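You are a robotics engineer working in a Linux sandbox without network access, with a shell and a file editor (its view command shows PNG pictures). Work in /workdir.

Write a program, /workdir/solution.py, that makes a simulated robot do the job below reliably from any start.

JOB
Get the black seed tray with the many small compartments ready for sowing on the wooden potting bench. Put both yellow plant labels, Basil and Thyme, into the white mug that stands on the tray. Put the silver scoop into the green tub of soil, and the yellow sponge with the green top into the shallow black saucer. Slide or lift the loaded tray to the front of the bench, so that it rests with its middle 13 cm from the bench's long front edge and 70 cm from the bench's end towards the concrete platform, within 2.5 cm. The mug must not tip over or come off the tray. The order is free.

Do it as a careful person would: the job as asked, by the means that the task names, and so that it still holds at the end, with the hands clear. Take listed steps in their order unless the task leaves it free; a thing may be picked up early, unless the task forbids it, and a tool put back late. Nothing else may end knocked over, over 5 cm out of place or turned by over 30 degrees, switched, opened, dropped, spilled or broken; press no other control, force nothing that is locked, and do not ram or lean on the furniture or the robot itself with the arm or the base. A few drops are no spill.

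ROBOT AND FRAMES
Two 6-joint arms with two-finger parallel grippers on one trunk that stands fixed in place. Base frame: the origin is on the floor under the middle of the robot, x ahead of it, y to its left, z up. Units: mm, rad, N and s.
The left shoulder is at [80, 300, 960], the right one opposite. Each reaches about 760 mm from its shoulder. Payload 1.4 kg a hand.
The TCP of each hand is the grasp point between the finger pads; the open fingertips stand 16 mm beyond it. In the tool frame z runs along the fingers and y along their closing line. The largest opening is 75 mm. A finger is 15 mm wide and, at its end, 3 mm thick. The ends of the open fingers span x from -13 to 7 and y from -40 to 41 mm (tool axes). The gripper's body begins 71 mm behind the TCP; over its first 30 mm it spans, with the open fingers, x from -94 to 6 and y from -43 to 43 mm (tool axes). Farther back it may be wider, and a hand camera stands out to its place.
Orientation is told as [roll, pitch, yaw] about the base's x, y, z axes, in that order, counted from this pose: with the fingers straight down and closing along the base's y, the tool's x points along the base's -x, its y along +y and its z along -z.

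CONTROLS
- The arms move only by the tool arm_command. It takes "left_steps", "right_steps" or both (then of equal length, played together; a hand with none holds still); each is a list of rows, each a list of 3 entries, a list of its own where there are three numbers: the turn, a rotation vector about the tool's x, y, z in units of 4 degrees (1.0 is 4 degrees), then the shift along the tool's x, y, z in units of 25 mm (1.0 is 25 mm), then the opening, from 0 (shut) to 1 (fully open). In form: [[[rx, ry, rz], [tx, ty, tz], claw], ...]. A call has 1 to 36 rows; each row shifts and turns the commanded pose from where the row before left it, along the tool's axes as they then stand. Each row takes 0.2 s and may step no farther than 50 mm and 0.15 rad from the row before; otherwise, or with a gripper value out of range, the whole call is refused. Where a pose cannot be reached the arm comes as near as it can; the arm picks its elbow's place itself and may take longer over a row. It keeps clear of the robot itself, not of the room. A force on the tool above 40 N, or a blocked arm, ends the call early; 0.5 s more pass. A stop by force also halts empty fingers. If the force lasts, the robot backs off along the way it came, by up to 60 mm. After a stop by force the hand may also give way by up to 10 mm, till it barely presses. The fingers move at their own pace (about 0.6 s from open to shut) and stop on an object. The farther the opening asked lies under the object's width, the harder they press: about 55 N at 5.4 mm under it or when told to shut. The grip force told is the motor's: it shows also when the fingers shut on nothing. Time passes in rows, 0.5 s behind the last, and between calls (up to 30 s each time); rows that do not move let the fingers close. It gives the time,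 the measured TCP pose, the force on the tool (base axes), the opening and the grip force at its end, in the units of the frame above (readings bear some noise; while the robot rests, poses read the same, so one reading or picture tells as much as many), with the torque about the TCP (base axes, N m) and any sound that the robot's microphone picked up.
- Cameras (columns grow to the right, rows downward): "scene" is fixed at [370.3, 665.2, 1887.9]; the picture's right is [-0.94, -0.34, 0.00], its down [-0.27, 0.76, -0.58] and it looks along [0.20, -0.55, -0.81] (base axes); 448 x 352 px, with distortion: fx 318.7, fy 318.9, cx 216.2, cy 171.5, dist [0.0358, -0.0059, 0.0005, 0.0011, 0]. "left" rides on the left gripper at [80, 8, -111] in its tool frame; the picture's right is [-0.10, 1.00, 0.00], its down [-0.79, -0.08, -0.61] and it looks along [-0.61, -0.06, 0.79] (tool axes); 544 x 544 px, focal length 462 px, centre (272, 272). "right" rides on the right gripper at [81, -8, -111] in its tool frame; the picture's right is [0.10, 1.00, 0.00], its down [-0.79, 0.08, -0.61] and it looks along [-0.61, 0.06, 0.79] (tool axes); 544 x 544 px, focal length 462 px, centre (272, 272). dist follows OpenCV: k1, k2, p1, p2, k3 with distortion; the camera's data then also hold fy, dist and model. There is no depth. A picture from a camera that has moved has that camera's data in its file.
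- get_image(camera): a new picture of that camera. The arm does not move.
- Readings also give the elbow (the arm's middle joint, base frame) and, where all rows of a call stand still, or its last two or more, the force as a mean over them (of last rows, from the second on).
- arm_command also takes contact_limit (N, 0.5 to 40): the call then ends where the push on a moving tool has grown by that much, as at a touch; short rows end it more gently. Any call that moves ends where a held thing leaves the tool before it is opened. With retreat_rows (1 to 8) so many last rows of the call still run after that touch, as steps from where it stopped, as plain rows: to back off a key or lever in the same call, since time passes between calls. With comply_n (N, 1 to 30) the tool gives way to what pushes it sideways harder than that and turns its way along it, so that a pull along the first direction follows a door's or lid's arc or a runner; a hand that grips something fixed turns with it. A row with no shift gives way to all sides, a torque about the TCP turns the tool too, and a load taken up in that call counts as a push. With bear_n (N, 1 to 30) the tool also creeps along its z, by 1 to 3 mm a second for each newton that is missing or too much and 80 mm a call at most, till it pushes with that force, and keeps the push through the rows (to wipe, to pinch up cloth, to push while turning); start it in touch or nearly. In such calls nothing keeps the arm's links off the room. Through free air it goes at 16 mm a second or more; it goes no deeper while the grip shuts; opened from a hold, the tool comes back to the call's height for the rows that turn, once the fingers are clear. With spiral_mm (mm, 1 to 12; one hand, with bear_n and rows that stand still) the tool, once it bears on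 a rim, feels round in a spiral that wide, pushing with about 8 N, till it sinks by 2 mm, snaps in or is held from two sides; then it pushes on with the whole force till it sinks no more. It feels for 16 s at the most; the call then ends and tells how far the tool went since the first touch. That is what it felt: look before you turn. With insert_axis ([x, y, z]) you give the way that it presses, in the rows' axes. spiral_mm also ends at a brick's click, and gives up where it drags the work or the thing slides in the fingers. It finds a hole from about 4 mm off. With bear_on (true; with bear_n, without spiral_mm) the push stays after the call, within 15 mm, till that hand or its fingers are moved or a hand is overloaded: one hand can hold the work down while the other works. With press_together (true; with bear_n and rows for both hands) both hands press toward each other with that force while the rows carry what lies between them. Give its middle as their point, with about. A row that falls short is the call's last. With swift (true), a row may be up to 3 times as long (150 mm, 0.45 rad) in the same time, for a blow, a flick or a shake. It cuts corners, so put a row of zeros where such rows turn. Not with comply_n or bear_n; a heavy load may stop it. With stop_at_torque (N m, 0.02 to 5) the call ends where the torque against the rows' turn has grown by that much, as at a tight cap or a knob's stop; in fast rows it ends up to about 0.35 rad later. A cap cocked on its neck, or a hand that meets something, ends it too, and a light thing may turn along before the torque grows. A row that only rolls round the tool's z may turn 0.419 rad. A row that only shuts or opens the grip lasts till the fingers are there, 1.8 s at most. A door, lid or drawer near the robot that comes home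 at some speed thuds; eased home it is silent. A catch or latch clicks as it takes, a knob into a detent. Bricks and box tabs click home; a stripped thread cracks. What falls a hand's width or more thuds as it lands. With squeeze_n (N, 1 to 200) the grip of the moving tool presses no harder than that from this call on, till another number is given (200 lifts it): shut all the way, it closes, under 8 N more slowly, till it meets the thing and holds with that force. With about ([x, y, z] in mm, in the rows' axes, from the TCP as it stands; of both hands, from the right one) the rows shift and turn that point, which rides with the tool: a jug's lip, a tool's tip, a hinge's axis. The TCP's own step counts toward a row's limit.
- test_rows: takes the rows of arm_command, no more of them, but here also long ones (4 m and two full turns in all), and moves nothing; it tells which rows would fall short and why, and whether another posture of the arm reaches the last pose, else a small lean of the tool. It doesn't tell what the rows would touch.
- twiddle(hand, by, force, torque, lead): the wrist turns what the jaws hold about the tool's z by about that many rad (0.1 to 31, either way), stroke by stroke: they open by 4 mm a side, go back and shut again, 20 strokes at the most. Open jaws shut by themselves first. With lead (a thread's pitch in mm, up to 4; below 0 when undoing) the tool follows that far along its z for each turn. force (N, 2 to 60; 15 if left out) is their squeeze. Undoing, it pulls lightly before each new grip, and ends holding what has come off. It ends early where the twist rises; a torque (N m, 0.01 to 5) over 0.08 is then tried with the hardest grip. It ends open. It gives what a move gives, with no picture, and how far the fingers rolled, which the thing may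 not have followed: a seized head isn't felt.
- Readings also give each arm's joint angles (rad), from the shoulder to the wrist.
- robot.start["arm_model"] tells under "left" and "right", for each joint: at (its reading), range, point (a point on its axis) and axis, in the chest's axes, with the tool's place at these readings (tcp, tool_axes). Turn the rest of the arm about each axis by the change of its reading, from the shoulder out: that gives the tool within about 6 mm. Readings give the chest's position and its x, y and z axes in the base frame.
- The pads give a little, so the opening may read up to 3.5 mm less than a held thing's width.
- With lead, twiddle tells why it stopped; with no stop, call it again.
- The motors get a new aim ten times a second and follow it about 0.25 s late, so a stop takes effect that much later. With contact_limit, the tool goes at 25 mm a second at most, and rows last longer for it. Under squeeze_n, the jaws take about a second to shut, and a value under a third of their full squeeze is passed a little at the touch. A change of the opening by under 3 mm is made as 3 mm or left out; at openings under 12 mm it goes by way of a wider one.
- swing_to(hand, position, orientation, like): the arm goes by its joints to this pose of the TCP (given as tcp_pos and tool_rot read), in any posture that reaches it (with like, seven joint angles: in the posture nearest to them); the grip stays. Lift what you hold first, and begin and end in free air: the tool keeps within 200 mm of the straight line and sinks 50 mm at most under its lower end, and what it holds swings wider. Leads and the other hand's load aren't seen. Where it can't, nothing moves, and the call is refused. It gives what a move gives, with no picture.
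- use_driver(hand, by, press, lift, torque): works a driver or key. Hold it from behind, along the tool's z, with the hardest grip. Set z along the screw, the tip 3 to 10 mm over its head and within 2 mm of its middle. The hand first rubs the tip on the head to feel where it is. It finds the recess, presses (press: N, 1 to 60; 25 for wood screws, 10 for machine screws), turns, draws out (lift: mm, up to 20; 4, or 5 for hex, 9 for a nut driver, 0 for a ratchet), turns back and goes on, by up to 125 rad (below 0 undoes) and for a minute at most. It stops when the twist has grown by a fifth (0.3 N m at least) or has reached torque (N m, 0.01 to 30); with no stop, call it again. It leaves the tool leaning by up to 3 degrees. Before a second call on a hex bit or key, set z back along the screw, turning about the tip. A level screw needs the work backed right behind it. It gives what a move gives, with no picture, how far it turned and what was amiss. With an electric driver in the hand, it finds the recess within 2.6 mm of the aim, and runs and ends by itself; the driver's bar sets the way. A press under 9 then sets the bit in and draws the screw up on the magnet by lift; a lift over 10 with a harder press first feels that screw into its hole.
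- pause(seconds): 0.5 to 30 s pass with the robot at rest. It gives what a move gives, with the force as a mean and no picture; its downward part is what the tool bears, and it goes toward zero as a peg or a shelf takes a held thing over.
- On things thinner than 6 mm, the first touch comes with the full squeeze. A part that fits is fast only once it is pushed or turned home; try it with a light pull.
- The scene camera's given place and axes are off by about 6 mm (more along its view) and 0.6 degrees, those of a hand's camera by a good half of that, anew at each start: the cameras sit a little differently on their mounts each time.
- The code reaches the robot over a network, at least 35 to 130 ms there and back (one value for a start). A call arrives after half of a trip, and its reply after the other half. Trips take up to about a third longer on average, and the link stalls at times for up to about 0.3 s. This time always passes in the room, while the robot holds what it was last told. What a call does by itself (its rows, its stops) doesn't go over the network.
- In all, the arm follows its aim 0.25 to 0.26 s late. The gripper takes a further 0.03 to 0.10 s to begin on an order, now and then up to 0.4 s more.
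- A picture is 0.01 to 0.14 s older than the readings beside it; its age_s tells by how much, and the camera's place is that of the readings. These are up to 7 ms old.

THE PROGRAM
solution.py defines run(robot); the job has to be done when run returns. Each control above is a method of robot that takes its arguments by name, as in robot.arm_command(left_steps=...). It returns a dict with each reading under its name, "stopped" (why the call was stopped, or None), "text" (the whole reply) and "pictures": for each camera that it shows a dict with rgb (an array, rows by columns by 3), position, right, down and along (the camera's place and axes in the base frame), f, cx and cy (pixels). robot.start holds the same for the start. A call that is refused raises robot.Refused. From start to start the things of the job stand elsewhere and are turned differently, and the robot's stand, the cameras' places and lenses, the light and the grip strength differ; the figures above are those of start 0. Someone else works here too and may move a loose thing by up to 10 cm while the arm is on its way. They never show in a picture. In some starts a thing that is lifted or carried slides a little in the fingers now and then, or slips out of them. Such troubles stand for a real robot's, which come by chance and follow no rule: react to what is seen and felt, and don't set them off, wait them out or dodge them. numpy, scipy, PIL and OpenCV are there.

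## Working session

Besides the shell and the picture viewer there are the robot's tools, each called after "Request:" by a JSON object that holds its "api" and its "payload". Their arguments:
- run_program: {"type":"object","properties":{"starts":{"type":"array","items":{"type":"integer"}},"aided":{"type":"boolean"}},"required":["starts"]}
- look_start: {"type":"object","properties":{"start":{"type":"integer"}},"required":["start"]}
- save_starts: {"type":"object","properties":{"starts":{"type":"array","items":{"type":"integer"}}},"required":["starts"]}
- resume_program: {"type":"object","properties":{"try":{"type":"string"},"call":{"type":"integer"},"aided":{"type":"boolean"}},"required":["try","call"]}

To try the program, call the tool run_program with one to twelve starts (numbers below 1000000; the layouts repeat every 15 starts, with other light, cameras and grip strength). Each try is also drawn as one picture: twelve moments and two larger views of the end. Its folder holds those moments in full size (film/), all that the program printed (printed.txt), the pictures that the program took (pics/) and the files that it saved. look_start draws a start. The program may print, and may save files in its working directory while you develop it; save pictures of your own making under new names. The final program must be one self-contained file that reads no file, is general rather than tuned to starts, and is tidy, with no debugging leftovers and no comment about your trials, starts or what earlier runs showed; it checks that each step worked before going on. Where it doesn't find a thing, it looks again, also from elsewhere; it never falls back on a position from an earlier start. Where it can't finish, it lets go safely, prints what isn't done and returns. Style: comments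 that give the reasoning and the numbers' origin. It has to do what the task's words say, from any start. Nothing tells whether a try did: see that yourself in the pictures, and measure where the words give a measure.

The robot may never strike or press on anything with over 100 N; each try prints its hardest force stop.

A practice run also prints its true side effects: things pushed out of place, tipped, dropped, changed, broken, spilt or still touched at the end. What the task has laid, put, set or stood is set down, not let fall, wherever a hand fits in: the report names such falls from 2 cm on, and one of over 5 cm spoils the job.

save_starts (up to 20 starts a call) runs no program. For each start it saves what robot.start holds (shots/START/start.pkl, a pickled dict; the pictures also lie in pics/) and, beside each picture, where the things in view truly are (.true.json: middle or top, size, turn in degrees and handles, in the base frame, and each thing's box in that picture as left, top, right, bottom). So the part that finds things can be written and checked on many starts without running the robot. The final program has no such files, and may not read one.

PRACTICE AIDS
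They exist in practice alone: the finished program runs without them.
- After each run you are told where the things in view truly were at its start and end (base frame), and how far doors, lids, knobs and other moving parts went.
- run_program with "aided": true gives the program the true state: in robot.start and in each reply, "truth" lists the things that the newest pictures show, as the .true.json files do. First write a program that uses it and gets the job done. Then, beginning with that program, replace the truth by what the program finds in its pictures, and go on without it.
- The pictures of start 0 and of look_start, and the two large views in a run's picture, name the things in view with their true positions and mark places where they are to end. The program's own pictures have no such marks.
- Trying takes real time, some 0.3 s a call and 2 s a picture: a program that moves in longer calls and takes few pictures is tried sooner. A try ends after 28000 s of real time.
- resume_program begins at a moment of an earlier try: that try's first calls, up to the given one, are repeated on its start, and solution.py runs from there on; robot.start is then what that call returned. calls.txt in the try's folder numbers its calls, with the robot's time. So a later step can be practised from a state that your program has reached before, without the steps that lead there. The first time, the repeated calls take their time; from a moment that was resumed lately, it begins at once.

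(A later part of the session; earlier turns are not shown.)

```bash
cd /workdir/dev; ls; wc -l src/*.py; cat src/g_job.py
```

```text
T15.pkl
T16.pkl
T17.pkl
T18.pkl
T19.pkl
T20.pkl
T21.pkl
T22.pkl
T23.pkl
T24.pkl
T25.pkl
T26.pkl
T27.pkl
T28.pkl
T29.pkl
a.png
aim2.py
aimchk.py
b.png
ba0.py
base0.py
base1.py
build.py
c1.txt
c2.txt
cacheall.sh
cmpast.py
cov.py
cycle.py
dbg.py
drop.py
e_find_stray.txt
ed.py
ev.py
exp.py
frompics.py
jumps.py
kin.py
mont.py
moved.py
o1.txt
o2.txt
plan0.py
plan1.py
plan2.py
poses.pkl
r0.txt
r1.txt
reg.py
replay.py
scoops.pkl
seen.py
show.py
slips.py
sol.py
src
src_v1
src_v2
src_v3
src_v4
src_v5
st
stop.py
sv.py
sw
sw.py
sw2
t1.py
t10.py
t11.py
t12.py
t13.py
t14.py
t15.py
t16.py
t17.py
t18.py
t19.py
t2.py
t20.py
t21.py
t22.py
t23.py
t24.py
t25.py
t26.py
t27.py
t28.py
t29.py
t3.py
t4.py
t5.py
t6.py
t7.py
t8.py
t9.py
tidy1.py
tr.py
u1.py
u2.py
u3.py
u4.py
u5.py
u6.py
u7.py
unused.py
  132 src/a_geometry.py
  353 src/b_survey.py
  214 src/c_things.py
  276 src/d_hand.py
  294 src/e_find.py
   91 src/f_plan.py
  536 src/g_job.py
 1896 total


# ---------------------------------------------------------------- the job

# Poses of the left hand (x, y, z, yaw, tilt, spin) whose pictures overlap and together cover the
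# bench as far as the arm reaches; the right hand takes their mirror images. The spun ones look
# down more steeply, and the middle ones see the same grain as the other hand.
SWEEP = [(380, 510, 1075, 32, 22, 0), (430, 350, 1075, 8, 22, 0), (420, 180, 1075, -16, 22, 0),
         (400, 30, 1075, -25, 26, 0), (420, -80, 1070, -42, 44, 20), (430, -50, 1080, -43, 40, 100),
         (490, 130, 1090, -22, 35, 100), (510, 330, 1090, 4, 35, 100), (470, 500, 1090, 26, 35, 90),
         (500, 400, 1090, 13, 35, -100), (500, 210, 1090, -12, 35, -100)]
# Later sweeps go higher, over what has been put in mug and tub, and look from a little elsewhere.
SWEEP_SHIFTS = [0, (-15, 0, 25, 0, 5, 0), (-20, 20, 25, 3, 5, 0), (-25, -15, 25, -3, 6, 0)]
PARKED = (330, 400, 1060, 20, 18, 0)     # before the bench, and out of the other arm's way
HOVER = 60                       # how far a hand stands back from its grip to look at the thing
TRAY_GOAL = (130, -700, 0)       # from the bench's corner, as the job gives it


def own_pose(hand, place, shift=0):
    """The true pose for one of the places above, which are given as the arm reads them."""
    sign = 1 if hand.side == "left" else -1
    x, y, z, yaw, tilt, spin = np.add(place, shift)
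    return hand.to_true((np.array([x, sign * y, z], float), attitude(sign * yaw, tilt, sign * spin)))


class Job:
    """What is known of the bench, and the steps of the job."""

    def __init__(self, robot):
        self.hands = self.right, self.left = Hand(robot, "right"), Hand(robot, "left")
        self.things, self.corner = {}, None
        self.under = []          # the second label, while things[Label] is the upper one
        self.in_mug = 0          # labels; one hides the other there, so they are counted going in
        self.picked = set()      # the kinds that a hand has held
        self.shifts = itertools.chain(SWEEP_SHIFTS[:1], itertools.cycle(SWEEP_SHIFTS[1:]))

    def other(self, hand):
        return self.left if hand is self.right else self.right

    def obstacles(self, *but):
        """What a hand has to keep clear of, but for some kinds. The flat labels need no room."""
        roomy = {Mug: FullMug, Tub: Tub if Scoop in self.things else FullTub}
        found = [roomy.get(kind, kind)(thing.pose)
                 for kind, thing in self.things.items() if kind not in (Label, *but)]
        return found + ([] if self.corner is None else [Backdrop(self.corner)])

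    def brim(self, vessel):
        """A vessel as a load has to clear it: a label that leans in the mug stands up to 20 mm out of it."""
        return self.things[vessel].moved(20 * UP * (vessel is Mug and self.in_mug > 0))

    def go(self, hand, pose, near=None, step=32):
        """Travels clear of everything; near is a vessel that is given only the room it really takes."""
        other = self.other(hand)
        obstacles = self.obstacles(near) + ([self.brim(near)] if near else [])
        hand.travel(pose, obstacles + [Arm(other, other.pose())], step)

    def park(self, hand):
        if distance(hand.pose(), own_pose(hand, PARKED))[0] > 20:
            self.go(hand, own_pose(hand, PARKED))

    def rise(self, hand):
        """Straight up, out of whatever the hand is in and above the tub's rim."""
        pose, balls, obstacles = hand.pose(), hand.balls(), self.obstacles()
        for lift in range(0, 160, 10):
            raised = shifted(pose, lift * UP)
            if room(raised, balls, []) > 95 and room(raised, balls, obstacles) > 10:
                break
        if lift:
            hand.move(shifted(pose, lift * UP), step=12)

    def let_go(self, hand):
        """Opens no wider than there is room for, and draws the fingers out along themselves."""
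        opening, hand.held = hand.held.opening, None
        hand.grip(opening)
        hand.advance(shifted(backed_off(hand.pose(), 50), 25 * UP), step=10)
        hand.grip(75, rest=2)

    def clear(self, hand):
        """Puts back what a hand still holds, and parks it."""
        if hand.held and hand.still_holds():
            self.rise(hand)
            self.go(hand, shifted(hand.taken_at, 45 * UP), step=22)
            hand.settle(shifted(hand.taken_at, 15 * UP))
            hand.advance(shifted(hand.taken_at, -5 * UP), step=4)
            self.let_go(hand)
        elif hand.claw == 0:             # it may be shut on the tray
            hand.grip(hand.opening + 20)
        self.rise(hand)
        self.park(hand)
        if hand.astray():
            hand.aim = hand.reading()
            self.park(hand)
        if hand.claw < 1:
            hand.grip(75)

    def clear_hands(self):
        """The higher hand goes first; if it is boxed in, it goes again after the other."""
        first, second = sorted(self.hands, key=lambda hand: -hand.pose()[0][2])
        with contextlib.suppress(Failed):
            self.clear(first)
        self.clear(second)
        self.clear(first)

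    # ------------------------------------------------------------ looking

    def survey_bench(self):
        """Finds everything afresh, and gives the pictures."""
        survey, shift = Survey(), next(self.shifts)
        self.things, self.under, self.corner = {}, [], None
        for hand in self.hands:
            hand.survey, hand.bias = survey, np.zeros(3)
        for hand in self.hands:
            for place in SWEEP:
                hand.travel(own_pose(hand, place, shift), [])
                hand.look()
            hand.travel(own_pose(hand, PARKED), [])
            survey.calibrate_mount(hand.side)
        survey.anchor()
        views = list(survey.views)
        corner, sharpness = find_corner(views)
        note("corner", corner, sharpness, sum(view.located for view in views))
        if sharpness < 0.015:            # a true edge gives twice that or more
            raise Failed("the bench's corner was not found")
        self.corner, survey.front = corner, corner[0] + 25
        self.locate_all(views)
        return views

    def locate_all(self, views):
        """Searches the bench's front, as far as the hands reach. What is in a vessel is left out."""
        centre, half = Thing(self.corner).to_world([190, -620, 0]), (185, 580)
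        for kind in (Tray, Mug, Tub, Saucer, Brush):
            self.locate(kind, views, centre, half)
        # In the black saucer the sponge stands out less than a heap of labels does on the wood.
        placed_already = self.shows_in(Saucer, Sponge, views)
        if not (placed_already and self.locate(Sponge, views, self.things[Saucer].xy, 60)):
            self.locate(Sponge, views, centre, half)
        if not self.shows_in(Tub, Scoop, views):
            self.locate(Scoop, views, centre, half)
        if Mug in self.things:
            self.in_mug = max(self.in_mug, 1) if self.shows_in(Mug, Label, views) else 0
        self.locate(Label, views, centre, half)

    def shows_in(self, vessel, kind, views):
        """What has never been picked up cannot be in a vessel, whatever glints there."""
        return (kind in self.picked and vessel in self.things
                and filled(self.things[vessel], kind, views) > vessel.some)

    def need(self, *kinds):
        for kind in kinds:
            if kind not in self.things:
                raise Failed(f"the {kind.name} was not found")

    def locate(self, kind, views, centre, half):
        """Finds a thing afresh, or forgets it; tells which."""
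        self.things.pop(kind, None)
        taken = [self.things[other] for other in (Tray, Tub) if other in self.things and kind is not Mug]
        if kind is not Label:
            thing, quality = find(kind, views, centre, half, taken)
            note(kind.name, thing and thing.pose, quality)
            if quality > kind.enough:
                self.things[kind] = thing
            return kind in self.things
        self.under = []
        views = without(views, [self.things[other] for other in (Sponge, Tray, Tub) if other in self.things]
                        + [thing for thing in self.obstacles() if isinstance(thing, FullMug)])
        for count in range(max(1, 2 - self.in_mug), 0, -1):
            labels, quality = find_labels(views, centre, half, taken, count)
            note("labels", [label.pose for label in labels], quality)
            if quality > Label.enough:
                some = best_views(views, labels[0], 3)
                if count == 2 and edge_shown(*labels, some) < edge_shown(*labels[::-1], some):
                    labels.reverse()
                self.things[Label], *self.under = labels
                self.in_mug = min(self.in_mug, 2 - count)
                return True
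        return False

    def viewpoint(self, hand, point, arms, turned=None):
        """A pose, clear of the other arm, whose camera has a point in the free part of its picture,
        from near and steep above, and with the hand spun about as asked."""
        sight = MOUNT_AXES[hand.side] @ [0, -0.29, 0.957]            # the ray to row 130
        azimuth, options = bearing(point - SWIVEL[hand.side]), []
        for yaw, tilt, spin, away in itertools.product(range(-60, 61, 20), range(0, 85, 7),
                                                       range(-100, 101, 25), (380, 450, 520)):
            R = attitude(azimuth + yaw, tilt, spin)
            p = point - R @ (away * sight + MOUNT_PLACE[hand.side])
            cost = np.degrees(np.arccos(-(R @ sight)[2])) + away / 10
            if p[0] > 280:               # clear of the trunk
                options.append((cost + (0 if turned is None else 0.15 * abs(spin - turned)), (p, R)))
        balls, obstacles = hand.balls(), self.obstacles()
        return cheapest(options, hand.strain, lambda pose: tight(room(pose, balls, obstacles), 30, 31),
                        lambda pose: tight(min(Arm(hand, pose).gap(arm) for arm in arms), 40, 80))[1]

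    def watch(self, vessel, hand, *poses):
        """Posts the other hand's camera over a vessel, clear of a hand that will take these poses.
        The flat saucer shows to the hand that fills it."""
        eye = self.other(hand)
        if vessel is Saucer:
            return self.park(eye)
        arms = [Arm(hand, pose) for pose in (hand.pose(), *poses)]
        post = self.viewpoint(eye, self.things[vessel].to_world([0, 0, vessel.hollow[3]]), arms)
        if post is None:
            raise Failed(f"the {vessel.name} cannot be watched")
        self.go(eye, post)

    def look(self, hand):
        other, hidden = self.other(hand), np.zeros((0, 4))
        if hand.held:
            hidden = placed(hand.held.load(), hand.pose())
        return hand.look(np.vstack([hidden, Arm(other, other.pose()).balls]))

    def search(self, hand, kind):
        """Looks for a thing from three sides, round its last place; it may have been moved by 100 mm."""
        old, other, views = self.things[kind], self.other(hand), []
        for shift, turned in (((-50, 0, 0), 0), ((20, 60, 0), -100), ((20, -60, 0), 100)):
            pose = self.viewpoint(hand, at(old.xy, old.z) + shift, [Arm(other, other.pose())], turned)
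            if pose is not None:
                self.go(hand, pose)
                views.append(self.look(hand))
        for each in (Tray, Mug) if kind in (Tray, Mug) else (kind,):
            if not self.locate(each, views, self.things.get(each, old).xy, 140):
                raise Failed(f"the {each.name} is not where it was")

    def seen_again(self, hand, kind, within):
        """A thing as a new picture shows it, if that is within so many mm of where it was."""
        old, view = self.things[kind], self.look(hand)
        if kind is Scoop:
            view.hide(placed(Handle.blade, old.frame()))
            note("confirm handle", agreement([Handle(old.pose)], [view]))
            return old if agreement([Handle(old.pose)], [view]) > Handle.still else None
        before = [old] + (self.under if kind is Label else [])
        after = fit(before, [view], 2.0)[0]
        quality, shift = agreement(after, [view]), np.linalg.norm(after[0].xy - old.xy)
        note("confirm", kind.name, after[0].pose - old.pose, agreement(before, [view]), quality, view.located)
        if quality > kind.still and shift < within:
            return after[0]
        # Where only a short piece of its outline shows, the fit may wander without gaining anything.
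        if shift < 3 * within and agreement(before, [view]) > max(kind.still, 0.85 * quality):
            return old
        return None

    # ------------------------------------------------------------ taking and putting

    def taking(self, hand, grip, thing):
        """The surcharge on a grip for the reach and the room that it needs. A hand that has
        settled is within 2 mm of its pose."""
        pose, kind = grip.tool(thing.frame()), grip.kind
        if (cost := hand.strain(pose, backed_off(pose, HOVER))) < np.inf:
            cost += tight(room(pose, hand_balls(grip.opening), self.obstacles(kind), bench=False), 2, 12)
            cost += tight(room(pose, BODY, self.obstacles(kind) + [thing]), 4, 12)
        return cost

    def placing(self, hand, grip, vessel, frames):
        """The cost of the best of the given places in a vessel, and the tool's poses in and above it."""
        balls, load = hand_balls(grip.opening), grip.load()
        obstacles = self.obstacles(grip.kind, type(vessel)) + [vessel]
        top = self.brim(type(vessel)).z + vessel.hollow[3] + 20

        def poses(frame):
            inside = grip.tool(frame)
            lowest = (inside[0][2] + load[:, :3] @ inside[1][2] - load[:, 3]).min()
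            return inside, shifted(inside, (top - lowest) * UP)

        return cheapest([(cost, poses(frame)) for cost, frame in frames], lambda way: hand.strain(*way),
                        lambda way: tight(room(way[0], balls, obstacles), 2, 8),
                        lambda way: tight(room(shifted(way[0], 10 * UP), load, [vessel]), 2, 8))

    def take(self, plan):
        """Shuts a hand on a thing; plan() gives the hand and the grip for where it now lies.
        The hand looks twice: as it hovers, to correct its aim, and before it shuts."""
        sure = False     # once a search finds it unmoved, that counts for more than a close look
        for _ in range(4):
            hand, grip = plan()
            kind = grip.kind
            note("plan", hand.side, kind.name, grip.pose[0], np.degrees(Rotation.from_matrix(grip.pose[1] @ FINGERS_DOWN).as_euler("yxz")))
            self.go(hand, backed_off(grip.tool(self.things[kind].frame()), HOVER))
            seen = self.seen_again(hand, kind, 12)
            thing = self.things[kind] = seen or self.things[kind]
            if seen or sure:
                pose = grip.tool(thing.frame())
                over = shifted(pose, kind.clear * UP)
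                hand.grip(grip.opening, rest=1)
                hand.move(over)
                hand.settle(over)
                hand.advance(shifted(pose, -kind.press * UP), step=4)
                state(hand, "touch")
                if kind.press:
                    hand.level()
                else:
                    hand.settle(pose, 3.0, 2)
                state(hand, "down")
                if sure or self.seen_again(hand, kind, 8):
                    hand.grip(0, rest=8, squeeze_n=kind.squeeze)
                    state(hand, "shut")
                    if abs(hand.opening - grip.width) < kind.give:
                        return hand, grip
                    hand.grip(grip.opening)
                hand.move(over, step=6)
                hand.move(backed_off(pose, HOVER))
            hand.grip(75, rest=2)
            self.park(self.other(hand))
            self.search(hand, kind)
            sure = np.linalg.norm(self.things[kind].xy - thing.xy) < 6
        raise Failed(f"the {kind.name} could not be gripped")

    def drag(self, kind, grip_cost):
        """Draws a flat thing that no grip can take to a better place, under the shut fingertips."""
        thing, obstacles, balls = self.things[kind], self.obstacles(kind), hand_balls(0)
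        hand = self.left if thing.xy[1] > 0 else self.right
        labels = [self.things[Label], *self.under] if kind is not Label and Label in self.things else []

        def needs(*poses):
            if (cost := hand.strain(*poses)) < np.inf:
                cost += tight(min(room(pose, balls, obstacles, bench=False) for pose in poses), 2, 10)
            return cost

        starts = []              # poses that press on the thing
        for top, yaw, tilt in itertools.product(kind.tops, range(-80, 81, 20), range(kind.drag_tilt, 9, -5)):
            touch = thing.to_world(top)
            R = attitude(bearing(touch - SWIVEL[hand.side]) + yaw, tilt)
            start = touch - R @ [6, 0, 15.5], R
            cost = abs(yaw) / 4 + tilt / 5 + np.linalg.norm(np.subtract(top, kind.tops[0])) / 4
            starts.append((cost + needs(start, backed_off(start, HOVER)), start))
        starts = sorted(starts, key=lambda option: option[0])[:25]

        def press(way):          # the best of them that can go the whole way
            return cheapest(starts, lambda start: needs(*straight(start, shifted(start, way), 25)))

        def free(way):           # the thing must pass the others, and stay on the bench
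            now = room(thing.frame(), kind.balls, obstacles + labels, bench=False)
            frames = straight(thing.frame(), shifted(thing.frame(), way), 15)
            depth = (placed(kind.balls, frames[-1])[:, :3] - at(self.corner, 0)) @ heading(self.corner[2])
            gap = min(room(frame, kind.balls, obstacles + labels, bench=False) for frame in frames)
            return tight(depth.min(), 15, 35) + tight(gap, min(now - 1, 5), 6)

        ways = [(length / 6, length * heading(yaw))
                for length in (40, 80, 120, 160) for yaw in range(0, 360, 20)]
        way = cheapest(ways, free, lambda way: press(way)[0],
                       lambda way: grip_cost(kind(thing.pose + way)))[1]
        if way is None:
            raise Failed(f"the {kind.name} is out of reach")
        start = press(way)[1]
        note("drag", kind.name, way, np.degrees(np.arccos(-start[1][2, 2])))
        self.park(self.other(hand))
        self.go(hand, backed_off(start, HOVER))
        if self.seen_again(hand, kind, 8):
            hand.grip(0, squeeze_n=10)
            hand.move(shifted(start, 12 * UP))
            hand.settle(shifted(start, 12 * UP))
            hand.advance(shifted(start, -10 * UP), step=4)       # the soft arm makes some 5 N of that
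            state(hand, "pressed")
            hand.advance(shifted(hand.pose(), way), step=6)
            state(hand, "dragged")
            hand.move(shifted(start, way + 40 * UP), step=8)
            hand.grip(75)
            self.things[kind] = kind(thing.pose + way)
        self.search(hand, kind)

    def check_hold(self, hand, by_sight=True):
        """Makes sure that the hand still holds its thing, and sees whether that has slid."""
        grip = hand.held
        if not hand.still_holds():
            raise Failed(f"the {grip.kind.name} slipped out")
        if by_sight and grip.kind is not Scoop:      # its blade fills the picture and has no outline there
            view = hand.look()
            hand.held = fit_held(grip, view, hand.survey.tool_of(view))

    def put(self, kind, vessel, grips, places):
        """Takes a thing with the hand that suits, and lets it go in a vessel.
        grips(thing, side) and places(grip, side) give the ways to do each."""
        self.need(kind, vessel)
        known = {}

        def placing(hand, grip):
            key = hand.side, grip.pose[0].tobytes(), grip.pose[1].tobytes()
            if key not in known:
                known[key] = self.placing(hand, grip, self.things[vessel], places(grip, hand.side))
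            return known[key]

        def best_grip(thing):
            options = [(cost, (hand, grip)) for hand in self.hands for cost, grip in grips(thing, hand.side)]
            return cheapest(options, lambda option: self.taking(*option, thing),
                            lambda option: placing(*option)[0])

        def plan():
            for dragged in itertools.count():
                if option := best_grip(self.things[kind])[1]:
                    break
                if dragged == 3 or kind is Scoop:
                    raise Failed(f"no grip takes the {kind.name} into the {vessel.name}")
                self.drag(kind, lambda thing: best_grip(thing)[0])
            hand, pose = option[0], option[1].tool(self.things[kind].frame())
            self.watch(vessel, hand, pose, backed_off(pose, HOVER), *placing(*option)[1])
            return option

        def way_in():            # for the thing as it now sits in the fingers, else as it was taken
            if poses := placing(hand, hand.held)[1] or placing(hand, grip)[1]:
                return poses
            raise Failed(f"the {vessel.name} is out of reach")

        def carry():
            self.go(hand, way_in()[1], vessel, step=22)
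            self.check_hold(hand)

        hand, grip = self.take(plan)
        eye = hand if vessel is Saucer else self.other(hand)
        hand.held, hand.taken_at = grip, grip.tool(self.things.pop(kind).frame())
        self.picked.add(kind)
        hand.move(shifted(hand.taken_at, 45 * UP), step=6)
        self.check_hold(hand)
        carry()
        if not self.seen_again(eye, vessel, 10):
            self.search(self.other(hand), vessel)
            known.clear()
            self.watch(vessel, hand, *way_in())
            carry()
        inside, above = way_in()
        self.in_mug += kind is Label     # even if it slips now, unless a survey finds it elsewhere
        hand.settle(above)
        state(hand, "above")
        check(self, "above", hand, vessel)
        hand.advance(shifted(inside, 15 * UP), step=8)
        hand.settle(shifted(inside, 15 * UP))
        hand.advance(shifted(inside, -kind.seat * UP), step=4)
        self.check_hold(hand, by_sight=False)
        state(hand, "inside")
        self.let_go(hand)
        shown = self.shows_in(vessel, kind, [self.look(eye)])
        check(self, "released", hand, vessel)
        if not shown:
            raise Failed(f"the {kind.name} does not show in the {vessel.name}")

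    # ------------------------------------------------------------ the steps

    def put_sponge(self):
        self.put(Sponge, Saucer, lambda *_: sponge_grips(),
                 lambda grip, side: sponge_places(grip, self.things[Saucer], side))

    def put_labels(self):
        while self.in_mug < 2:
            self.put(Label, Mug, lambda label, side: label_grips(label, self.under, side),
                     lambda grip, side: label_places(grip, self.things[Mug], side, self.in_mug))
            if self.under:
                self.things[Label] = self.under.pop()

    def put_scoop(self):
        self.put(Scoop, Tub, lambda *_: scoop_grips(), lambda *_: scoop_places(self.things[Tub]))

    def tray_way(self):
        return at(Thing(self.corner).to_world(TRAY_GOAL)[:2] - self.things[Tray].xy, 0)

    def plan_slide(self):
        tray, way = self.things[Tray], self.tray_way()

        def arriving(option):
            hand, grip = option
            end = shifted(grip.tool(tray.frame()), way)
            return (hand.strain(end, backed_off(end, HOVER))
                    + tight(room(end, hand_balls(grip.opening), self.obstacles(Tray, Mug)), 5, 15))

        options = [(cost, (hand, grip)) for cost, grip in tray_grips(tray, self.things[Mug], way)
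                   for hand in self.hands]
        option = cheapest(options, lambda option: self.taking(*option, tray), arriving)[1]
        if option is None:
            raise Failed("the tray is out of reach")
        self.park(self.other(option[0]))
        return option

    def slide_tray(self):
        """Slid, the tray stays level under the mug; lifted by one rib, it would tip."""
        self.need(Tray, Mug)
        hand, grip = self.take(self.plan_slide)
        way = self.tray_way()
        end = shifted(grip.tool(self.things[Tray].frame()), way)
        for _ in range(3):               # the tool trails by the tray's friction
            missing = at(end[0] - hand.pose()[0], 0)
            if np.linalg.norm(missing) > 3:
                hand.advance(shifted(hand.pose(), missing), step=7)
        state(hand, "slid")
        hand.relax()
        state(hand, "relaxed")
        for kind in (Tray, Mug):
            self.things[kind] = kind(self.things[kind].pose + way)
        hand.grip(grip.opening)
        hand.move(shifted(end, 25 * UP), step=6)
        hand.move(backed_off(end, HOVER))
        hand.grip(75, rest=2)
        self.search(hand, Tray)
        note("tray way", self.tray_way())
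        if not self.tray_in_place():
            raise Failed("the tray did not arrive")

    # ------------------------------------------------------------ checking

    def near(self, a, b, within):
        things = self.things
        return a in things and b in things and np.linalg.norm(things[a].xy - things[b].xy) < within

    def tray_in_place(self):
        """Half of the 25 mm that the job allows is kept for the errors of the survey."""
        return self.near(Tray, Mug, 120) and np.linalg.norm(self.tray_way()) < 12

    def undone(self, views):
        """The steps that a survey shows still to be done, each with what is amiss.
        A sponge whose middle is within 45 mm of the saucer's has most of itself on the floor of that."""
        checks = [(self.put_sponge, self.near(Sponge, Saucer, 45), "the sponge is not in the saucer"),
                  (self.put_labels, self.in_mug == 2, "the labels are not both known to be in the mug"),
                  (self.put_scoop, self.shows_in(Tub, Scoop, views), "the scoop is not in the tub"),
                  (self.slide_tray, self.tray_in_place(), "the tray with the mug is not in its place")]
        return {step: amiss for step, done, amiss in checks if not done}


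def run(robot):
    """Looks the bench over and does what is undone; again after any trouble, and to check the end."""
    job, tries = Job(robot), collections.Counter()
    undone = {None: "the bench could not be looked over"}
    for _ in range(12):
        try:
            job.clear_hands()
            undone = job.undone(job.survey_bench())
            steps = [step for step in undone if tries[step] < 4]
            if not steps:
                break
            # A step that failed waits for the others, which may clear its way; the tray comes last.
            for step in sorted(steps, key=lambda step: (step == job.slide_tray, tries[step])):
                tries[step] += 1
                step()
                del undone[step]
                job.clear_hands()
        except TROUBLE as reason:
            print(f"Looking again, as {reason}.")
    try:
        job.clear_hands()
    except TROUBLE as reason:
        print(f"The hands are not clear, as {reason}.")
    print(f"Not done: {'; '.join(undone.values())}." if undone else "The job is done.")
```

```bash
cd /workdir/dev; cat src/a_geometry.py src/c_things.py src/d_hand.py
```

```text
"""Get the seed tray ready for sowing.

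The arms' readings are off by degrees, so the hand cameras are located on the bench's wood grain
instead (Survey), and everything is found and handled in that frame. Things are found by laying
their known shapes over the colours of the pictures. Each grip is chosen from many by the reach
and the room that it needs, and each thing is looked at again just before it is touched, since it
may have been moved. After any trouble, and at the end, the whole bench is looked over afresh.

Lengths are in mm; angles are in rad, but yaw, tilt, spin and the like are in degrees.
"""
import collections
import contextlib
import copy
import itertools
from typing import NamedTuple

import cv2
import numpy as np
from scipy.spatial.distance import cdist
from scipy.spatial.transform import Rotation

BENCH_Z, BOARD = 880.0, 48.0         # height and thickness of the bench top, as measured
UP = np.array([0.0, 0.0, 1.0])


class Failed(Exception):
    """A step could not be done."""


TROUBLE = Failed, cv2.error, ValueError      # the last two come of a picture that shows nothing usable


# ---------------------------------------------------------------- rotations and kinematics

FINGERS_DOWN = np.diag([-1.0, 1.0, -1.0])


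def rot(vector):
    return Rotation.from_rotvec(vector).as_matrix()


def rot_vector(matrix):
    return Rotation.from_matrix(matrix).as_rotvec()


def turn(axis, angle):
    """Rotation by an angle (rad) about axis 0, 1 or 2."""
    i, j = (axis + 1) % 3, (axis + 2) % 3
    matrix = np.eye(3)
    matrix[i, i] = matrix[j, j] = np.cos(angle)
    matrix[j, i] = np.sin(angle)
    matrix[i, j] = -matrix[j, i]
    return matrix


def skew(v):
    """Cross-product matrix of a vector, or of each of several."""
    return np.cross(np.eye(3), np.asarray(v)[..., None, :])


def attitude(yaw, tilt, spin=0.0):
    """Tool axes (degrees): fingers swung by tilt from straight down towards the heading yaw,
    then spun about themselves. Without spin they close level, and the camera trails behind."""
    yaw, tilt, spin = np.radians([yaw, tilt, spin])
    return turn(2, yaw) @ turn(1, -tilt) @ FINGERS_DOWN @ turn(2, spin)


def heading(yaw):
    """The level unit vector at a yaw."""
    return np.array([np.cos(np.radians(yaw)), np.sin(np.radians(yaw)), 0.0])


def bearing(vector):
    """The yaw of a vector."""
    return float(np.degrees(np.arctan2(vector[1], vector[0])))


def wrap(degrees, period=360.0):
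    return (degrees + period / 2) % period - period / 2


def at(xy, z):
    return np.array([xy[0], xy[1], z], float)


# Link lengths and joint ranges, from robot.start["arm_model"]. The joints are: swivel, shoulder,
# elbow, wrist pitch, wrist yaw, roll; the elbow is straight at a reading of ELBOW_BEND.
SWIVEL = {"left": np.array([60.0, 300.0, 960.0]), "right": np.array([60.0, -300.0, 960.0])}
SHOULDER_AHEAD, UPPER_ARM, FOREARM, WRIST_LINK, ELBOW_BEND = 20.0, 264.0, 252.2, 73.8, 0.2403
WRIST = np.array([-44.1, 0.0, -166.7])       # where the yaw and roll axes meet, tool axes
JOINT_LOW = np.array([-2.5, -1.536, 0.24, -1.536, -1.536, -2.059])
JOINT_HIGH = np.array([2.5, 2.059, 3.054, 1.536, 1.536, 2.059])


def skeleton(side, q):
    """A point on each joint's axis, the axes, and the tool's pose."""
    plane = turn(2, q[0])
    upper, fore, link = q[1], q[1] + q[2] - ELBOW_BEND, q[1] + q[2] + q[3]
    points = [SWIVEL[side]]
    for length, angle in ((SHOULDER_AHEAD, np.pi / 2), (UPPER_ARM, upper), (FOREARM, fore),
                          (WRIST_LINK, link), (0.0, 0.0)):
        points.append(points[-1] + length * plane @ [np.sin(angle), 0.0, np.cos(angle)])
    pitched = plane @ turn(1, link)
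    R = pitched @ turn(0, q[4]) @ turn(2, q[5])
    axes = [UP, plane[:, 1], plane[:, 1], plane[:, 1], pitched[:, 0], R[:, 2]]
    return np.array(points), np.array(axes), (points[-1] - R @ WRIST, R)


def joints(side, p, R):
    """Joint angles for a tool pose, and how far (rad) they stay inside their ranges.
    That slack is negative for a pose out of reach."""
    w = p + R @ WRIST - SWIVEL[side]
    swivel = np.arctan2(w[1], w[0])
    M = turn(2, -swivel) @ R
    link = np.arctan2(M[0, 2], M[2, 2]) % (2 * np.pi)
    ahead = np.hypot(w[0], w[1]) - SHOULDER_AHEAD - WRIST_LINK * np.sin(link)
    above = w[2] - WRIST_LINK * np.cos(link)
    cosine = (ahead ** 2 + above ** 2 - UPPER_ARM ** 2 - FOREARM ** 2) / (2 * UPPER_ARM * FOREARM)
    bend = np.arccos(np.clip(cosine, -1, 0.985))                # the elbow stays 10 degrees bent
    upper = np.arctan2(ahead, above) - np.arctan2(FOREARM * np.sin(bend),
                                                  UPPER_ARM + FOREARM * np.cos(bend))
    q = np.array([swivel, upper, bend + ELBOW_BEND, link - upper - bend - ELBOW_BEND,
                  np.arcsin(np.clip(-M[1, 2], -1, 1)), np.arctan2(M[1, 0], M[1, 1])])
    slack = np.minimum(q - JOINT_LOW, JOINT_HIGH - q)
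    slack[2] = min(JOINT_HIGH[2] - q[2], 1.5 * (1 - cosine))    # 0.1 is 9 mm short of a straight elbow
    return q, float(slack.min())


def within_reach(side, pose):
    """The pose itself, or the nearest one that the arm can take."""
    q = joints(side, *pose)[0]
    return skeleton(side, np.clip(q, JOINT_LOW + 0.01, JOINT_HIGH - 0.01))[2]


# ---------------------------------------------------------------- the things and their shapes

def outline(half_u, half_v, corner, z, middle=0.0):
    """Points round a level rounded rectangle."""
    angle = np.radians(np.add.outer([0, 90, 180, 270], np.linspace(0, 90, 7)).ravel())
    u = middle + np.repeat([1, -1, -1, 1], 7) * (half_u - corner) + corner * np.cos(angle)
    v = np.repeat([1, 1, -1, -1], 7) * (half_v - corner) + corner * np.sin(angle)
    return np.c_[u, v, np.full(len(u), float(z))]


def slab(half_u, half_v, corner, low, high, middle=0.0, taper=0.0):
    """A body with that outline at its top, and narrower by taper at its foot."""
    foot = outline(half_u - taper, half_v - taper, max(corner - taper, 1), low, middle)
    return np.vstack([foot, outline(half_u, half_v, corner, high, middle)])


def sections(*rows):
    """A body given by half-round or round cross-sections: place along it, radius, axis height, top."""
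    angle = np.radians(np.arange(0, 360, 22.5))
    return np.vstack([np.c_[np.full(len(angle), u), radius * np.cos(angle),
                            np.minimum(axis + radius * np.sin(angle), top)]
                      for u, radius, axis, top in rows])


def outside_box(u, v, half_u, half_v, corner):
    """Signed distance from a rounded rectangle."""
    a, b = np.abs(u) - half_u + corner, np.abs(v) - half_v + corner
    return np.hypot(np.maximum(a, 0), np.maximum(b, 0)) + np.minimum(np.maximum(a, b), 0) - corner


class Thing:
    """Something that stands at a flat pose (x, y, yaw in degrees) on the level z.

    Its shape, as measured, in its own axes u, v, up:
      colour, parts  what it shows as, and the convex bodies of that colour
      lines          a kind of line on it and points along such lines, where these place it finely
      blocks         the room it takes: (middle along u, half u, half v, corner radius, height)
      balls          (u, v, up, radius) round it, for when it is carried
      period         the turn after which it looks the same (0 if it is round)
    The agreement() with the pictures that it takes, mostly half or less of what it gives in plain view:
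      enough         to count as found
      still          to count as still there, in a close look that shows a part of it
    Its handling:
      clear          height over the grip at which the fingertips are just above the thing
      press          how far under the grip to aim, so that the fingertips bear on the bench
      squeeze, give  grip force (N), and how far the opening may then differ from its width
      seat           how far under its place to aim, so that it rests before it is let go
      tops           points to drag it by, with the fingers tilted by drag_tilt at most
    """
    period, level, lines = 360, BENCH_Z, None

    def __init__(self, pose, z=None, axes=None):
        self.pose = np.array(pose, float)
        self.z = self.level if z is None else z
        self.axes = turn(2, np.radians(self.yaw)) if axes is None else axes

    @classmethod
    def in_space(cls, frame):
        """One that need not stand level."""
        return cls(at(frame[0], bearing(frame[1][:, 0])), frame[0][2], frame[1])

    @property
    def xy(self):
        return self.pose[:2]

    @property
    def yaw(self):
        return self.pose[2]

    def frame(self):
        return at(self.xy, self.z), self.axes

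    def moved(self, shift, turned=(0, 0, 0)):
        """The thing after a shift, and a turn (a rotation vector in degrees) on the spot."""
        p, R = self.frame()
        return self.in_space((p + shift, rot(np.radians(turned)) @ R))

    def to_world(self, points):
        p, R = self.frame()
        return p + np.asarray(points, float) @ R.T

    def bodies(self):
        return [self.to_world(part) for part in self.parts]

    def outside(self, points, flat=False):
        """Distance of points from the thing (flat: from its ground plan); negative within."""
        p, R = self.frame()
        u, v, height = np.moveaxis((points - p) @ R, -1, 0)
        gaps = []
        for middle, half_u, half_v, corner, top in self.blocks:
            side, above = outside_box(u - middle, v, half_u, half_v, corner), height - top
            gaps.append(side if flat else np.where((side > 0) & (above > 0), np.hypot(side, above),
                                                   np.maximum(side, above)))
        return np.min(gaps, 0)


class Vessel(Thing):
    """Round and open at the top. hollow: the wall's radius at its floor and at its rim, and the
    heights of both. some: the share of its mouth from which a thing shows in it; a label that
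    stands edge on fills 2 %."""
    period, some = 0, 0.012

    def outside(self, points, flat=False):
        if flat:
            return super().outside(points, flat)
        foot, mouth, floor, rim = self.hollow
        radius, height = np.linalg.norm(points[..., :2] - self.xy, axis=-1), points[..., 2] - self.z
        wall = np.array([mouth - foot, rim - floor])
        share = np.clip(((radius - foot) * wall[0] + (height - floor) * wall[1]) / (wall @ wall), 0, 1)
        from_wall = np.hypot(radius - foot - share * wall[0], height - floor - share * wall[1]) - 2
        return np.where(radius < foot, np.minimum(from_wall, height - floor), from_wall)


class Label(Thing):
    """It points from the stem's tip to the head. Being flat and of one colour, it matches its shape
    almost fully, which tells it from other yellow things."""
    name, colour, enough, still = "label", "yellow", 0.75, 0.6
    clear, press, squeeze, give, seat = 12, 10, 15, 4, 0
    tops = [(28, 0, 2), (35, 20, 2), (35, -20, 2), (-5, 0, 2), (-38, 0, 2)]
    drag_tilt = 40       # tilted further, the fingers touch it beside their pads and slide over it
    blocks = [(34.75, 17.75, 31, 5, 2), (-12.5, 40, 5.5, 4, 2)]
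    parts = [slab(half_u, half_v, corner, 0, top, middle) for middle, half_u, half_v, corner, top in blocks]
    balls = np.array([(u, v, 1, 2) for u in (19, 35, 51) for v in (-29, 0, 29)]
                     + [(u, 0, 1, 2) for u in (-51, -30, -5)])


class Sponge(Thing):
    """It squashes, so it is held lightly, and the opening says little."""
    name, colour, enough, still, period = "sponge", "sponge", 0.4, 0.55, 180
    clear, press, squeeze, give, seat = 35, 0, 8, 35, 5
    tops, drag_tilt = [(0, 0, 32)], 55
    blocks = [(0, 45, 30, 3, 32)]
    parts = [slab(45, 30, 3, 0, 32)]
    balls = np.array(list(itertools.product((-39, -13, 13, 39), (-24, -12, 0, 12, 24), (8, 16, 25), [8])))


class Saucer(Vessel):
    name, colour, enough, still, hollow = "saucer", "black", 0.45, 0.5, (64, 75, 4, 23)
    blocks = [(0, 78, 78, 78, 25)]
    parts = [slab(77, 77, 77, 0, 25, taper=13)]


class Tub(Vessel):
    name, colour, enough, still, hollow = "tub", "green", 0.4, 0.4, (75, 94, 14, 90)
    some = 0.04          # the scoop fills a tenth or more
    blocks = [(0, 98, 98, 98, 92)]
    parts = [slab(97, 97, 97, 0, 91, taper=25)]


SCOOP_RISE = 0.147       # slope of the scoop's handle when it lies on the bench


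class Scoop(Thing):
    """It points from the blade's tip to the handle. It takes the full squeeze, as its weight lies
    well ahead of the grip."""
    name, colour, enough = "scoop", "silver", 0.15
    clear, press, squeeze, give, seat = 32, 0, 55, 8, 10
    blocks = [(-46, 63, 37, 15, 41), (60, 50, 14, 10, 39)]
    parts = [sections((-109, 10, 10, 6), (-95, 26, 26, 16), (-65, 35, 35, 32), (17, 37, 37, 41)),
             sections((17, 7, 19, 99), (85, 11, 28, 99), (103, 9, 30, 99), (109, 4, 30, 99))]
    balls = np.array([(-105, 0, 5, 5), (-92, 22, 13, 5), (-92, -22, 13, 5), (-60, 0, 20, 20), (0, 0, 20, 20)]
                     + [(u, v, 32, 8) for u in (-60, 10) for v in (-30, 30)]
                     + [(u, 0, 15.5 + SCOOP_RISE * u, 10) for u in range(30, 106, 10)])


class Handle(Thing):
    """From close by, the scoop's blade mirrors the wood, and only its handle can be made out."""
    colour, still, parts = "metal", 0.2, Scoop.parts[1:]
    blade = np.array([(u, v, 22, 22) for u in (-100, -70, -40, -20, 0) for v in (-25, 0, 25)])


class Tray(Thing):
    """Six cells by four. Its plastic is thin, so it is held lightly."""
    name, colour, enough, still, period = "tray", "black", 0.35, 0.12, 180
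    clear, press, squeeze, give = 24, 0, 12, 9
    blocks = [(0, 165, 110, 4, 50)]
    parts = [slab(164, 109, 4, 0, 49, taper=18)]
    ribs_u, ribs_v = np.arange(-3, 4) * 53.2, np.arange(-2, 3) * 52.5
    lines = "ribs", np.array([(u, v, 49.5) for u in ribs_u[1:-1] for v in np.arange(-105, 106, 3)]
                             + [(u, v, 49.5) for v in ribs_v[1:-1] for u in np.arange(-160, 161, 3)])


class Mug(Vessel):
    """It is found by its blue rim."""
    name, colour, enough, still, hollow, level = "mug", "rim", 0.08, 0.07, (41, 42, 3, 78), BENCH_Z + 50
    blocks = [(0, 45, 45, 45, 80)]
    parts = [np.array([at(43.2 * heading(angle), 78.5) for angle in range(0, 360, 4)])]
    lines = "rim", parts[0]


class Brush(Thing):
    """Not part of the job, but tall, and it lies next to the saucer."""
    name, colour, enough, period = "brush", "blue", 0.4, 180
    blocks = [(0, 145, 22, 10, 78)]
    parts = [slab(142, 11, 10, 50, 76)]


class FullMug(Thing):
    """The room to leave round the mug for its handle and the labels in it."""
    level, colour = Mug.level, None
    blocks = [(0, 60, 60, 60, 112), (0, 76, 76, 76, 75)]
    parts = [slab(52, 52, 52, 0, 104, taper=10)]


class FullTub(Thing):
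    """The room to leave round the tub for the scoop's handle."""
    blocks = [(0, 135, 135, 135, 145)]


class Backdrop(Thing):
    """The pots, bottle, jug and fan along the back of the bench, seen from the bench's corner."""
    blocks = [(480, 150, 1500, 1, 300)]


# ---------------------------------------------------------------- moving an arm
# A pose is a pair (place, axes).

def compose(a, b):
    return a[0] + a[1] @ b[0], a[1] @ b[1]


def inverse(a):
    return -a[1].T @ a[0], a[1].T


def shifted(pose, shift):
    return pose[0] + shift, pose[1]


def backed_off(pose, length):
    return shifted(pose, -length * pose[1][:, 2])


def between(a, b, share):
    return a[0] + (b[0] - a[0]) * share, a[1] @ rot(rot_vector(a[1].T @ b[1]) * share)


def distance(a, b):
    """Shift (mm) and turn (rad) between two poses."""
    return np.linalg.norm(a[0] - b[0]), np.linalg.norm(rot_vector(a[1].T @ b[1]))


def straight(a, b, step):
    """Poses from a to b. A turn counts as at 280 mm, so that 42 mm keep to a row's 0.15 rad."""
    shift, angle = distance(a, b)
    count = int(max(1, np.ceil(shift / step), np.ceil(angle * 280 / step)))
    return [between(a, b, k / count) for k in range(1, count + 1)]


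# Balls (x, y, z, radius; tool axes) that enclose the hand, measured from pictures of it.
# A finger's y counts from its pad.
FINGER = np.array([(-6, 2, 13, 2.5), (4, 2, 13, 2.5), (2, 4, -5, 5), (0, 8, -25, 7), (-3, 16, -50, 10),
                   (-21, 4, -3, 4), (-37, 5, -20, 5), (-52, 6, -37, 6), (-15, 14, -22, 6), (-25, 28, -50, 8)])
BODY = np.array([(x, y, -70, 17) for x in (-86, -48, -8) for y in (-35, 0, 35)]
                + [(-42, 0, z, 32) for z in (-110, -140, -170)] + [(-112, 0, -170, 42)]
                + [(85, 0, -117, 17), (50, 0, -120, 12), (15, 0, -120, 12)])


def hand_balls(opening):
    finger = FINGER + [0, opening / 2, 0, 0]
    return np.vstack([BODY, finger, finger * [1, -1, 1, 1]])


def placed(balls, pose):
    return np.c_[pose[0] + balls[:, :3] @ pose[1].T, balls[:, 3]]


def room(pose, balls, obstacles, bench=True):
    """The narrowest gap between balls that ride on a pose and the bench or the obstacles."""
    points = placed(balls, pose)[:, :3]
    gaps = [thing.outside(points) for thing in obstacles] + [points[:, 2] - BENCH_Z] * bench
    return float((np.array(gaps) - balls[:, 3]).min()) if gaps else np.inf


def tight(margin, least, ample):
    """A surcharge of up to 20 on a plan whose margin is not ample; infinite under the least."""
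    return np.inf if margin < least else 20 * max(0.0, (ample - margin) / (ample - least))


def cheapest(options, *surcharges):
    """Of (cost, option) pairs, the lowest cost with surcharges, and its option (None if there is none)."""
    best = np.inf, None
    for cost, option in sorted(options, key=lambda item: item[0]):
        for surcharge in surcharges:
            if cost < best[0]:
                cost += surcharge(option)
        if cost < best[0]:
            best = cost, option
    return best


class Arm:
    """The balls round an arm (its links are some 80 mm thick) and what it holds, with the tool at a pose."""

    def __init__(self, hand, pose):
        points = skeleton(hand.side, joints(hand.side, *pose)[0])[0]
        links = np.vstack([np.linspace(a, b, 7) for a, b in zip(points[1:4], points[2:5])])
        self.balls = np.vstack([np.c_[links, np.full(len(links), 42)], placed(hand.balls(), pose)])

    def outside(self, points):
        return (cdist(points, self.balls[:, :3]) - self.balls[:, 3]).min(1)

    def gap(self, other):
        return (self.outside(other.balls[:, :3]) - other.balls[:, 3]).min()


class Grip(NamedTuple):
    """A way to hold a kind of thing."""
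    kind: type
    pose: tuple          # of the tool, in the thing's axes
    opening: float       # to come with
    width: float         # that the fingers should then find

    def tool(self, frame):
        return compose(frame, self.pose)

    def frame(self, tool):
        return compose(tool, inverse(self.pose))

    def load(self):
        """The thing's balls in the tool's axes."""
        return placed(self.kind.balls, inverse(self.pose))


class Hand:
    """One arm. It takes true poses; aim is the pose commanded, in the terms of the arm's readings."""

    def __init__(self, robot, side):
        self.robot, self.side, self.survey = robot, side, Survey()
        self.reply = robot.start
        self.aim = self.reading()
        self.claw = 1.0
        self.bias = np.zeros(3)          # what the last picture showed beyond the survey's model
        self.held = None                 # the Grip on what it holds
        self.taken_at = None             # its pose when it took that

    def reading(self):
        R = Rotation.from_euler("xyz", self.reply[f"{self.side}_tool_rot"]).as_matrix()
        return np.array(self.reply[f"{self.side}_tcp_pos"], float), R @ FINGERS_DOWN

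    def to_true(self, pose):
        return shifted(self.survey.to_true(self.side, *pose), self.bias)

    def to_reading(self, pose):
        return self.survey.to_reading(self.side, *shifted(pose, -self.bias))

    def pose(self):
        return self.to_true(self.reading())

    @property
    def opening(self):
        return self.reply[f"{self.side}_opening"]

    def balls(self):
        own = hand_balls(self.opening)
        return own if self.held is None else np.vstack([own, self.held.load()])

    def strain(self, *poses):
        """The surcharge for poses that leave the joints less than 3 to 10 degrees for corrections."""
        if any(joints(self.side, *pose)[1] < -0.2 for pose in poses):     # a quick test for most
            return np.inf
        return tight(min(joints(self.side, *self.to_reading(pose))[1] for pose in poses), 0.05, 0.18)

    def follow(self, path, rest=0, **options):
        """Runs through poses as the arm reads them, then rests for some rows.
        The rows' units are 4 degrees and 25 mm, and a call takes 36 of them."""
        rows, (p, R) = [], self.aim
        for pose in path:
            next_p, next_R = within_reach(self.side, pose)
            rows.append([(np.degrees(rot_vector(R.T @ next_R)) / 4).tolist(),
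                         (R.T @ (next_p - p) / 25).tolist(), self.claw])
            p, R = next_p, next_R
        rows += [[[0, 0, 0], [0, 0, 0], self.claw]] * rest
        for first in range(0, len(rows), 36):
            steps = {f"{self.side}_steps": rows[first:first + 36]}
            try:
                self.reply = self.robot.arm_command(**steps, **options)
            except self.robot.Refused as refusal:
                self.aim = self.reading()
                raise Failed(f"a move of the {self.side} arm was refused: {refusal}") from refusal
            if self.reply["stopped"] or any("out of reach" in key for key in self.reply):
                self.aim = self.reading()
                raise Failed(f"the {self.side} arm was stopped: {self.reply['stopped'] or 'out of reach'}")
        self.aim = p, R

    def move(self, pose, step=15):
        """Aims straight for a pose, by step mm a row."""
        self.follow(straight(self.aim, self.to_reading(pose), step), rest=1)

    def advance(self, pose, step=6):
        """Moves on from where the tool is, keeping the lead that its aim has over it."""
        want, have = self.to_reading(pose), self.reading()
        aim = self.aim[0] + want[0] - have[0], want[1] @ have[1].T @ self.aim[1]
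        self.follow(straight(self.aim, aim, step), rest=2)

    def settle(self, pose, within=2.0, tries=3):
        """Friction leaves the tool some mm off its aim: aim past the target by what is missing,
        or a little less, as a joint that breaks loose overshoots."""
        for _ in range(tries):
            shift, angle = distance(pose, self.pose())
            if shift < within and angle < within / 100:
                break
            self.advance(between(self.pose(), pose, 0.85))

    def relax(self):
        """Takes the lead out of the aim, so that the arm does not spring when it lets go."""
        self.follow(straight(self.aim, self.reading(), 8), rest=1)

    def astray(self):
        """After a stop, what the arm was last told is only guessed. An empty hand near the
        shoulder rests within 10 mm and a degree of its aim, unless that guess was wrong."""
        shift, angle = distance(self.aim, self.reading())
        return shift > 13 or angle > 0.03

    def level(self):
        """Pressing on the bench tips the wrist; this brings both fingertips back to one height."""
        for _ in range(3):
            p, R = self.pose()
            if abs(R[2, 1]) < 0.005:     # under 0.4 mm across the open fingers
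                break
            axis = np.cross(UP, R[:, 1])
            self.advance((p, rot(R[2, 1] * axis) @ R))

    def joint_path(self, stations, step):
        """Tool poses along straight lines between sets of joint angles; the hand is some 600 mm out."""
        path, last = [], self.aim
        for a, b in zip(stations, stations[1:]):
            count = int(np.abs((b - a) * [1, 1, 1, 0.7, 0.7, 0.6]).max() * 600 / step) + 1
            for k in range(1, count + 1):
                pose = skeleton(self.side, a + (b - a) * k / count)[2]
                path += straight(last, pose, step)
                last = pose
        return path

    def travel(self, goal, obstacles, step=32):
        """Goes by the joints, over high poses if the direct way comes too close to something."""
        start, (end, slack) = joints(self.side, *self.aim)[0], joints(self.side, *self.to_reading(goal))
        if slack < 0:
            raise Failed("a pose is out of reach")
        start, balls = np.clip(start, JOINT_LOW + 0.01, JOINT_HIGH - 0.01), self.balls()
        # A moving arm strays by up to 20 mm; but the way cannot have more room than its ends.
        enough = min(23, room(self.to_true(self.aim), balls, obstacles), room(goal, balls, obstacles)) - 3

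        def inside(q):
            return np.clip(q, JOINT_LOW + 0.1, JOINT_HIGH - 0.1)

        def raised(q, pitch):    # the shoulder drawn back lifts the hand and brings it nearer
            return inside(q + [0, -pitch, 0, 0.4 * pitch, 0, 0])

        def moved(q, up, back):
            way = up * UP - back * heading(np.degrees(q[0]))
            return inside(joints(self.side, *shifted(skeleton(self.side, q)[2], way))[0])

        routes = [[]]
        for pitch in (0.1, 0.2, 0.35, 0.5):
            routes += [[raised((start + end) / 2, pitch)], [raised(start, pitch), raised(end, pitch)]]
        ways = [(0, 0), (60, 0), (130, 0), (40, 70), (110, 110)]
        routes += [[moved(start, *out), moved(end, *back)] for out, back in itertools.product(ways, ways)]
        best = -np.inf, None
        for route in routes:
            path = self.joint_path([start, *route, end], step)
            gap = min(room(self.to_true(pose), balls, obstacles) for pose in path)
            best = max(best, (gap, path), key=lambda item: item[0])
            if gap >= enough:
                break
        if best[0] < min(enough, 6):
            raise Failed(f"the {self.side} arm has no free way")
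        self.follow(best[1], rest=2)

    def grip(self, opening, rest=5, **options):
        """Five rows are the second that the fingers may take."""
        self.claw = float(np.clip(opening / 75, 0, 1))
        self.follow([], rest, **options)

    def still_holds(self):
        """Whether the fingers, given time to shut on nothing, stay as wide as what they took."""
        self.follow([], rest=2)
        if abs(self.opening - self.held.width) > self.held.kind.give:
            self.held = None
        return self.held is not None

    def look(self, hidden=np.zeros((0, 4))):
        """Takes a picture, which also tells where the hand truly is."""
        picture = self.robot.get_image(camera=self.side)["pictures"][self.side]
        view = View(picture, self.side, self.reading(), self.opening)
        self.survey.add(view, hidden)
        self.bias = self.survey.tool_of(view)[0] - self.survey.to_true(self.side, *view.reading)[0]
        return view
```

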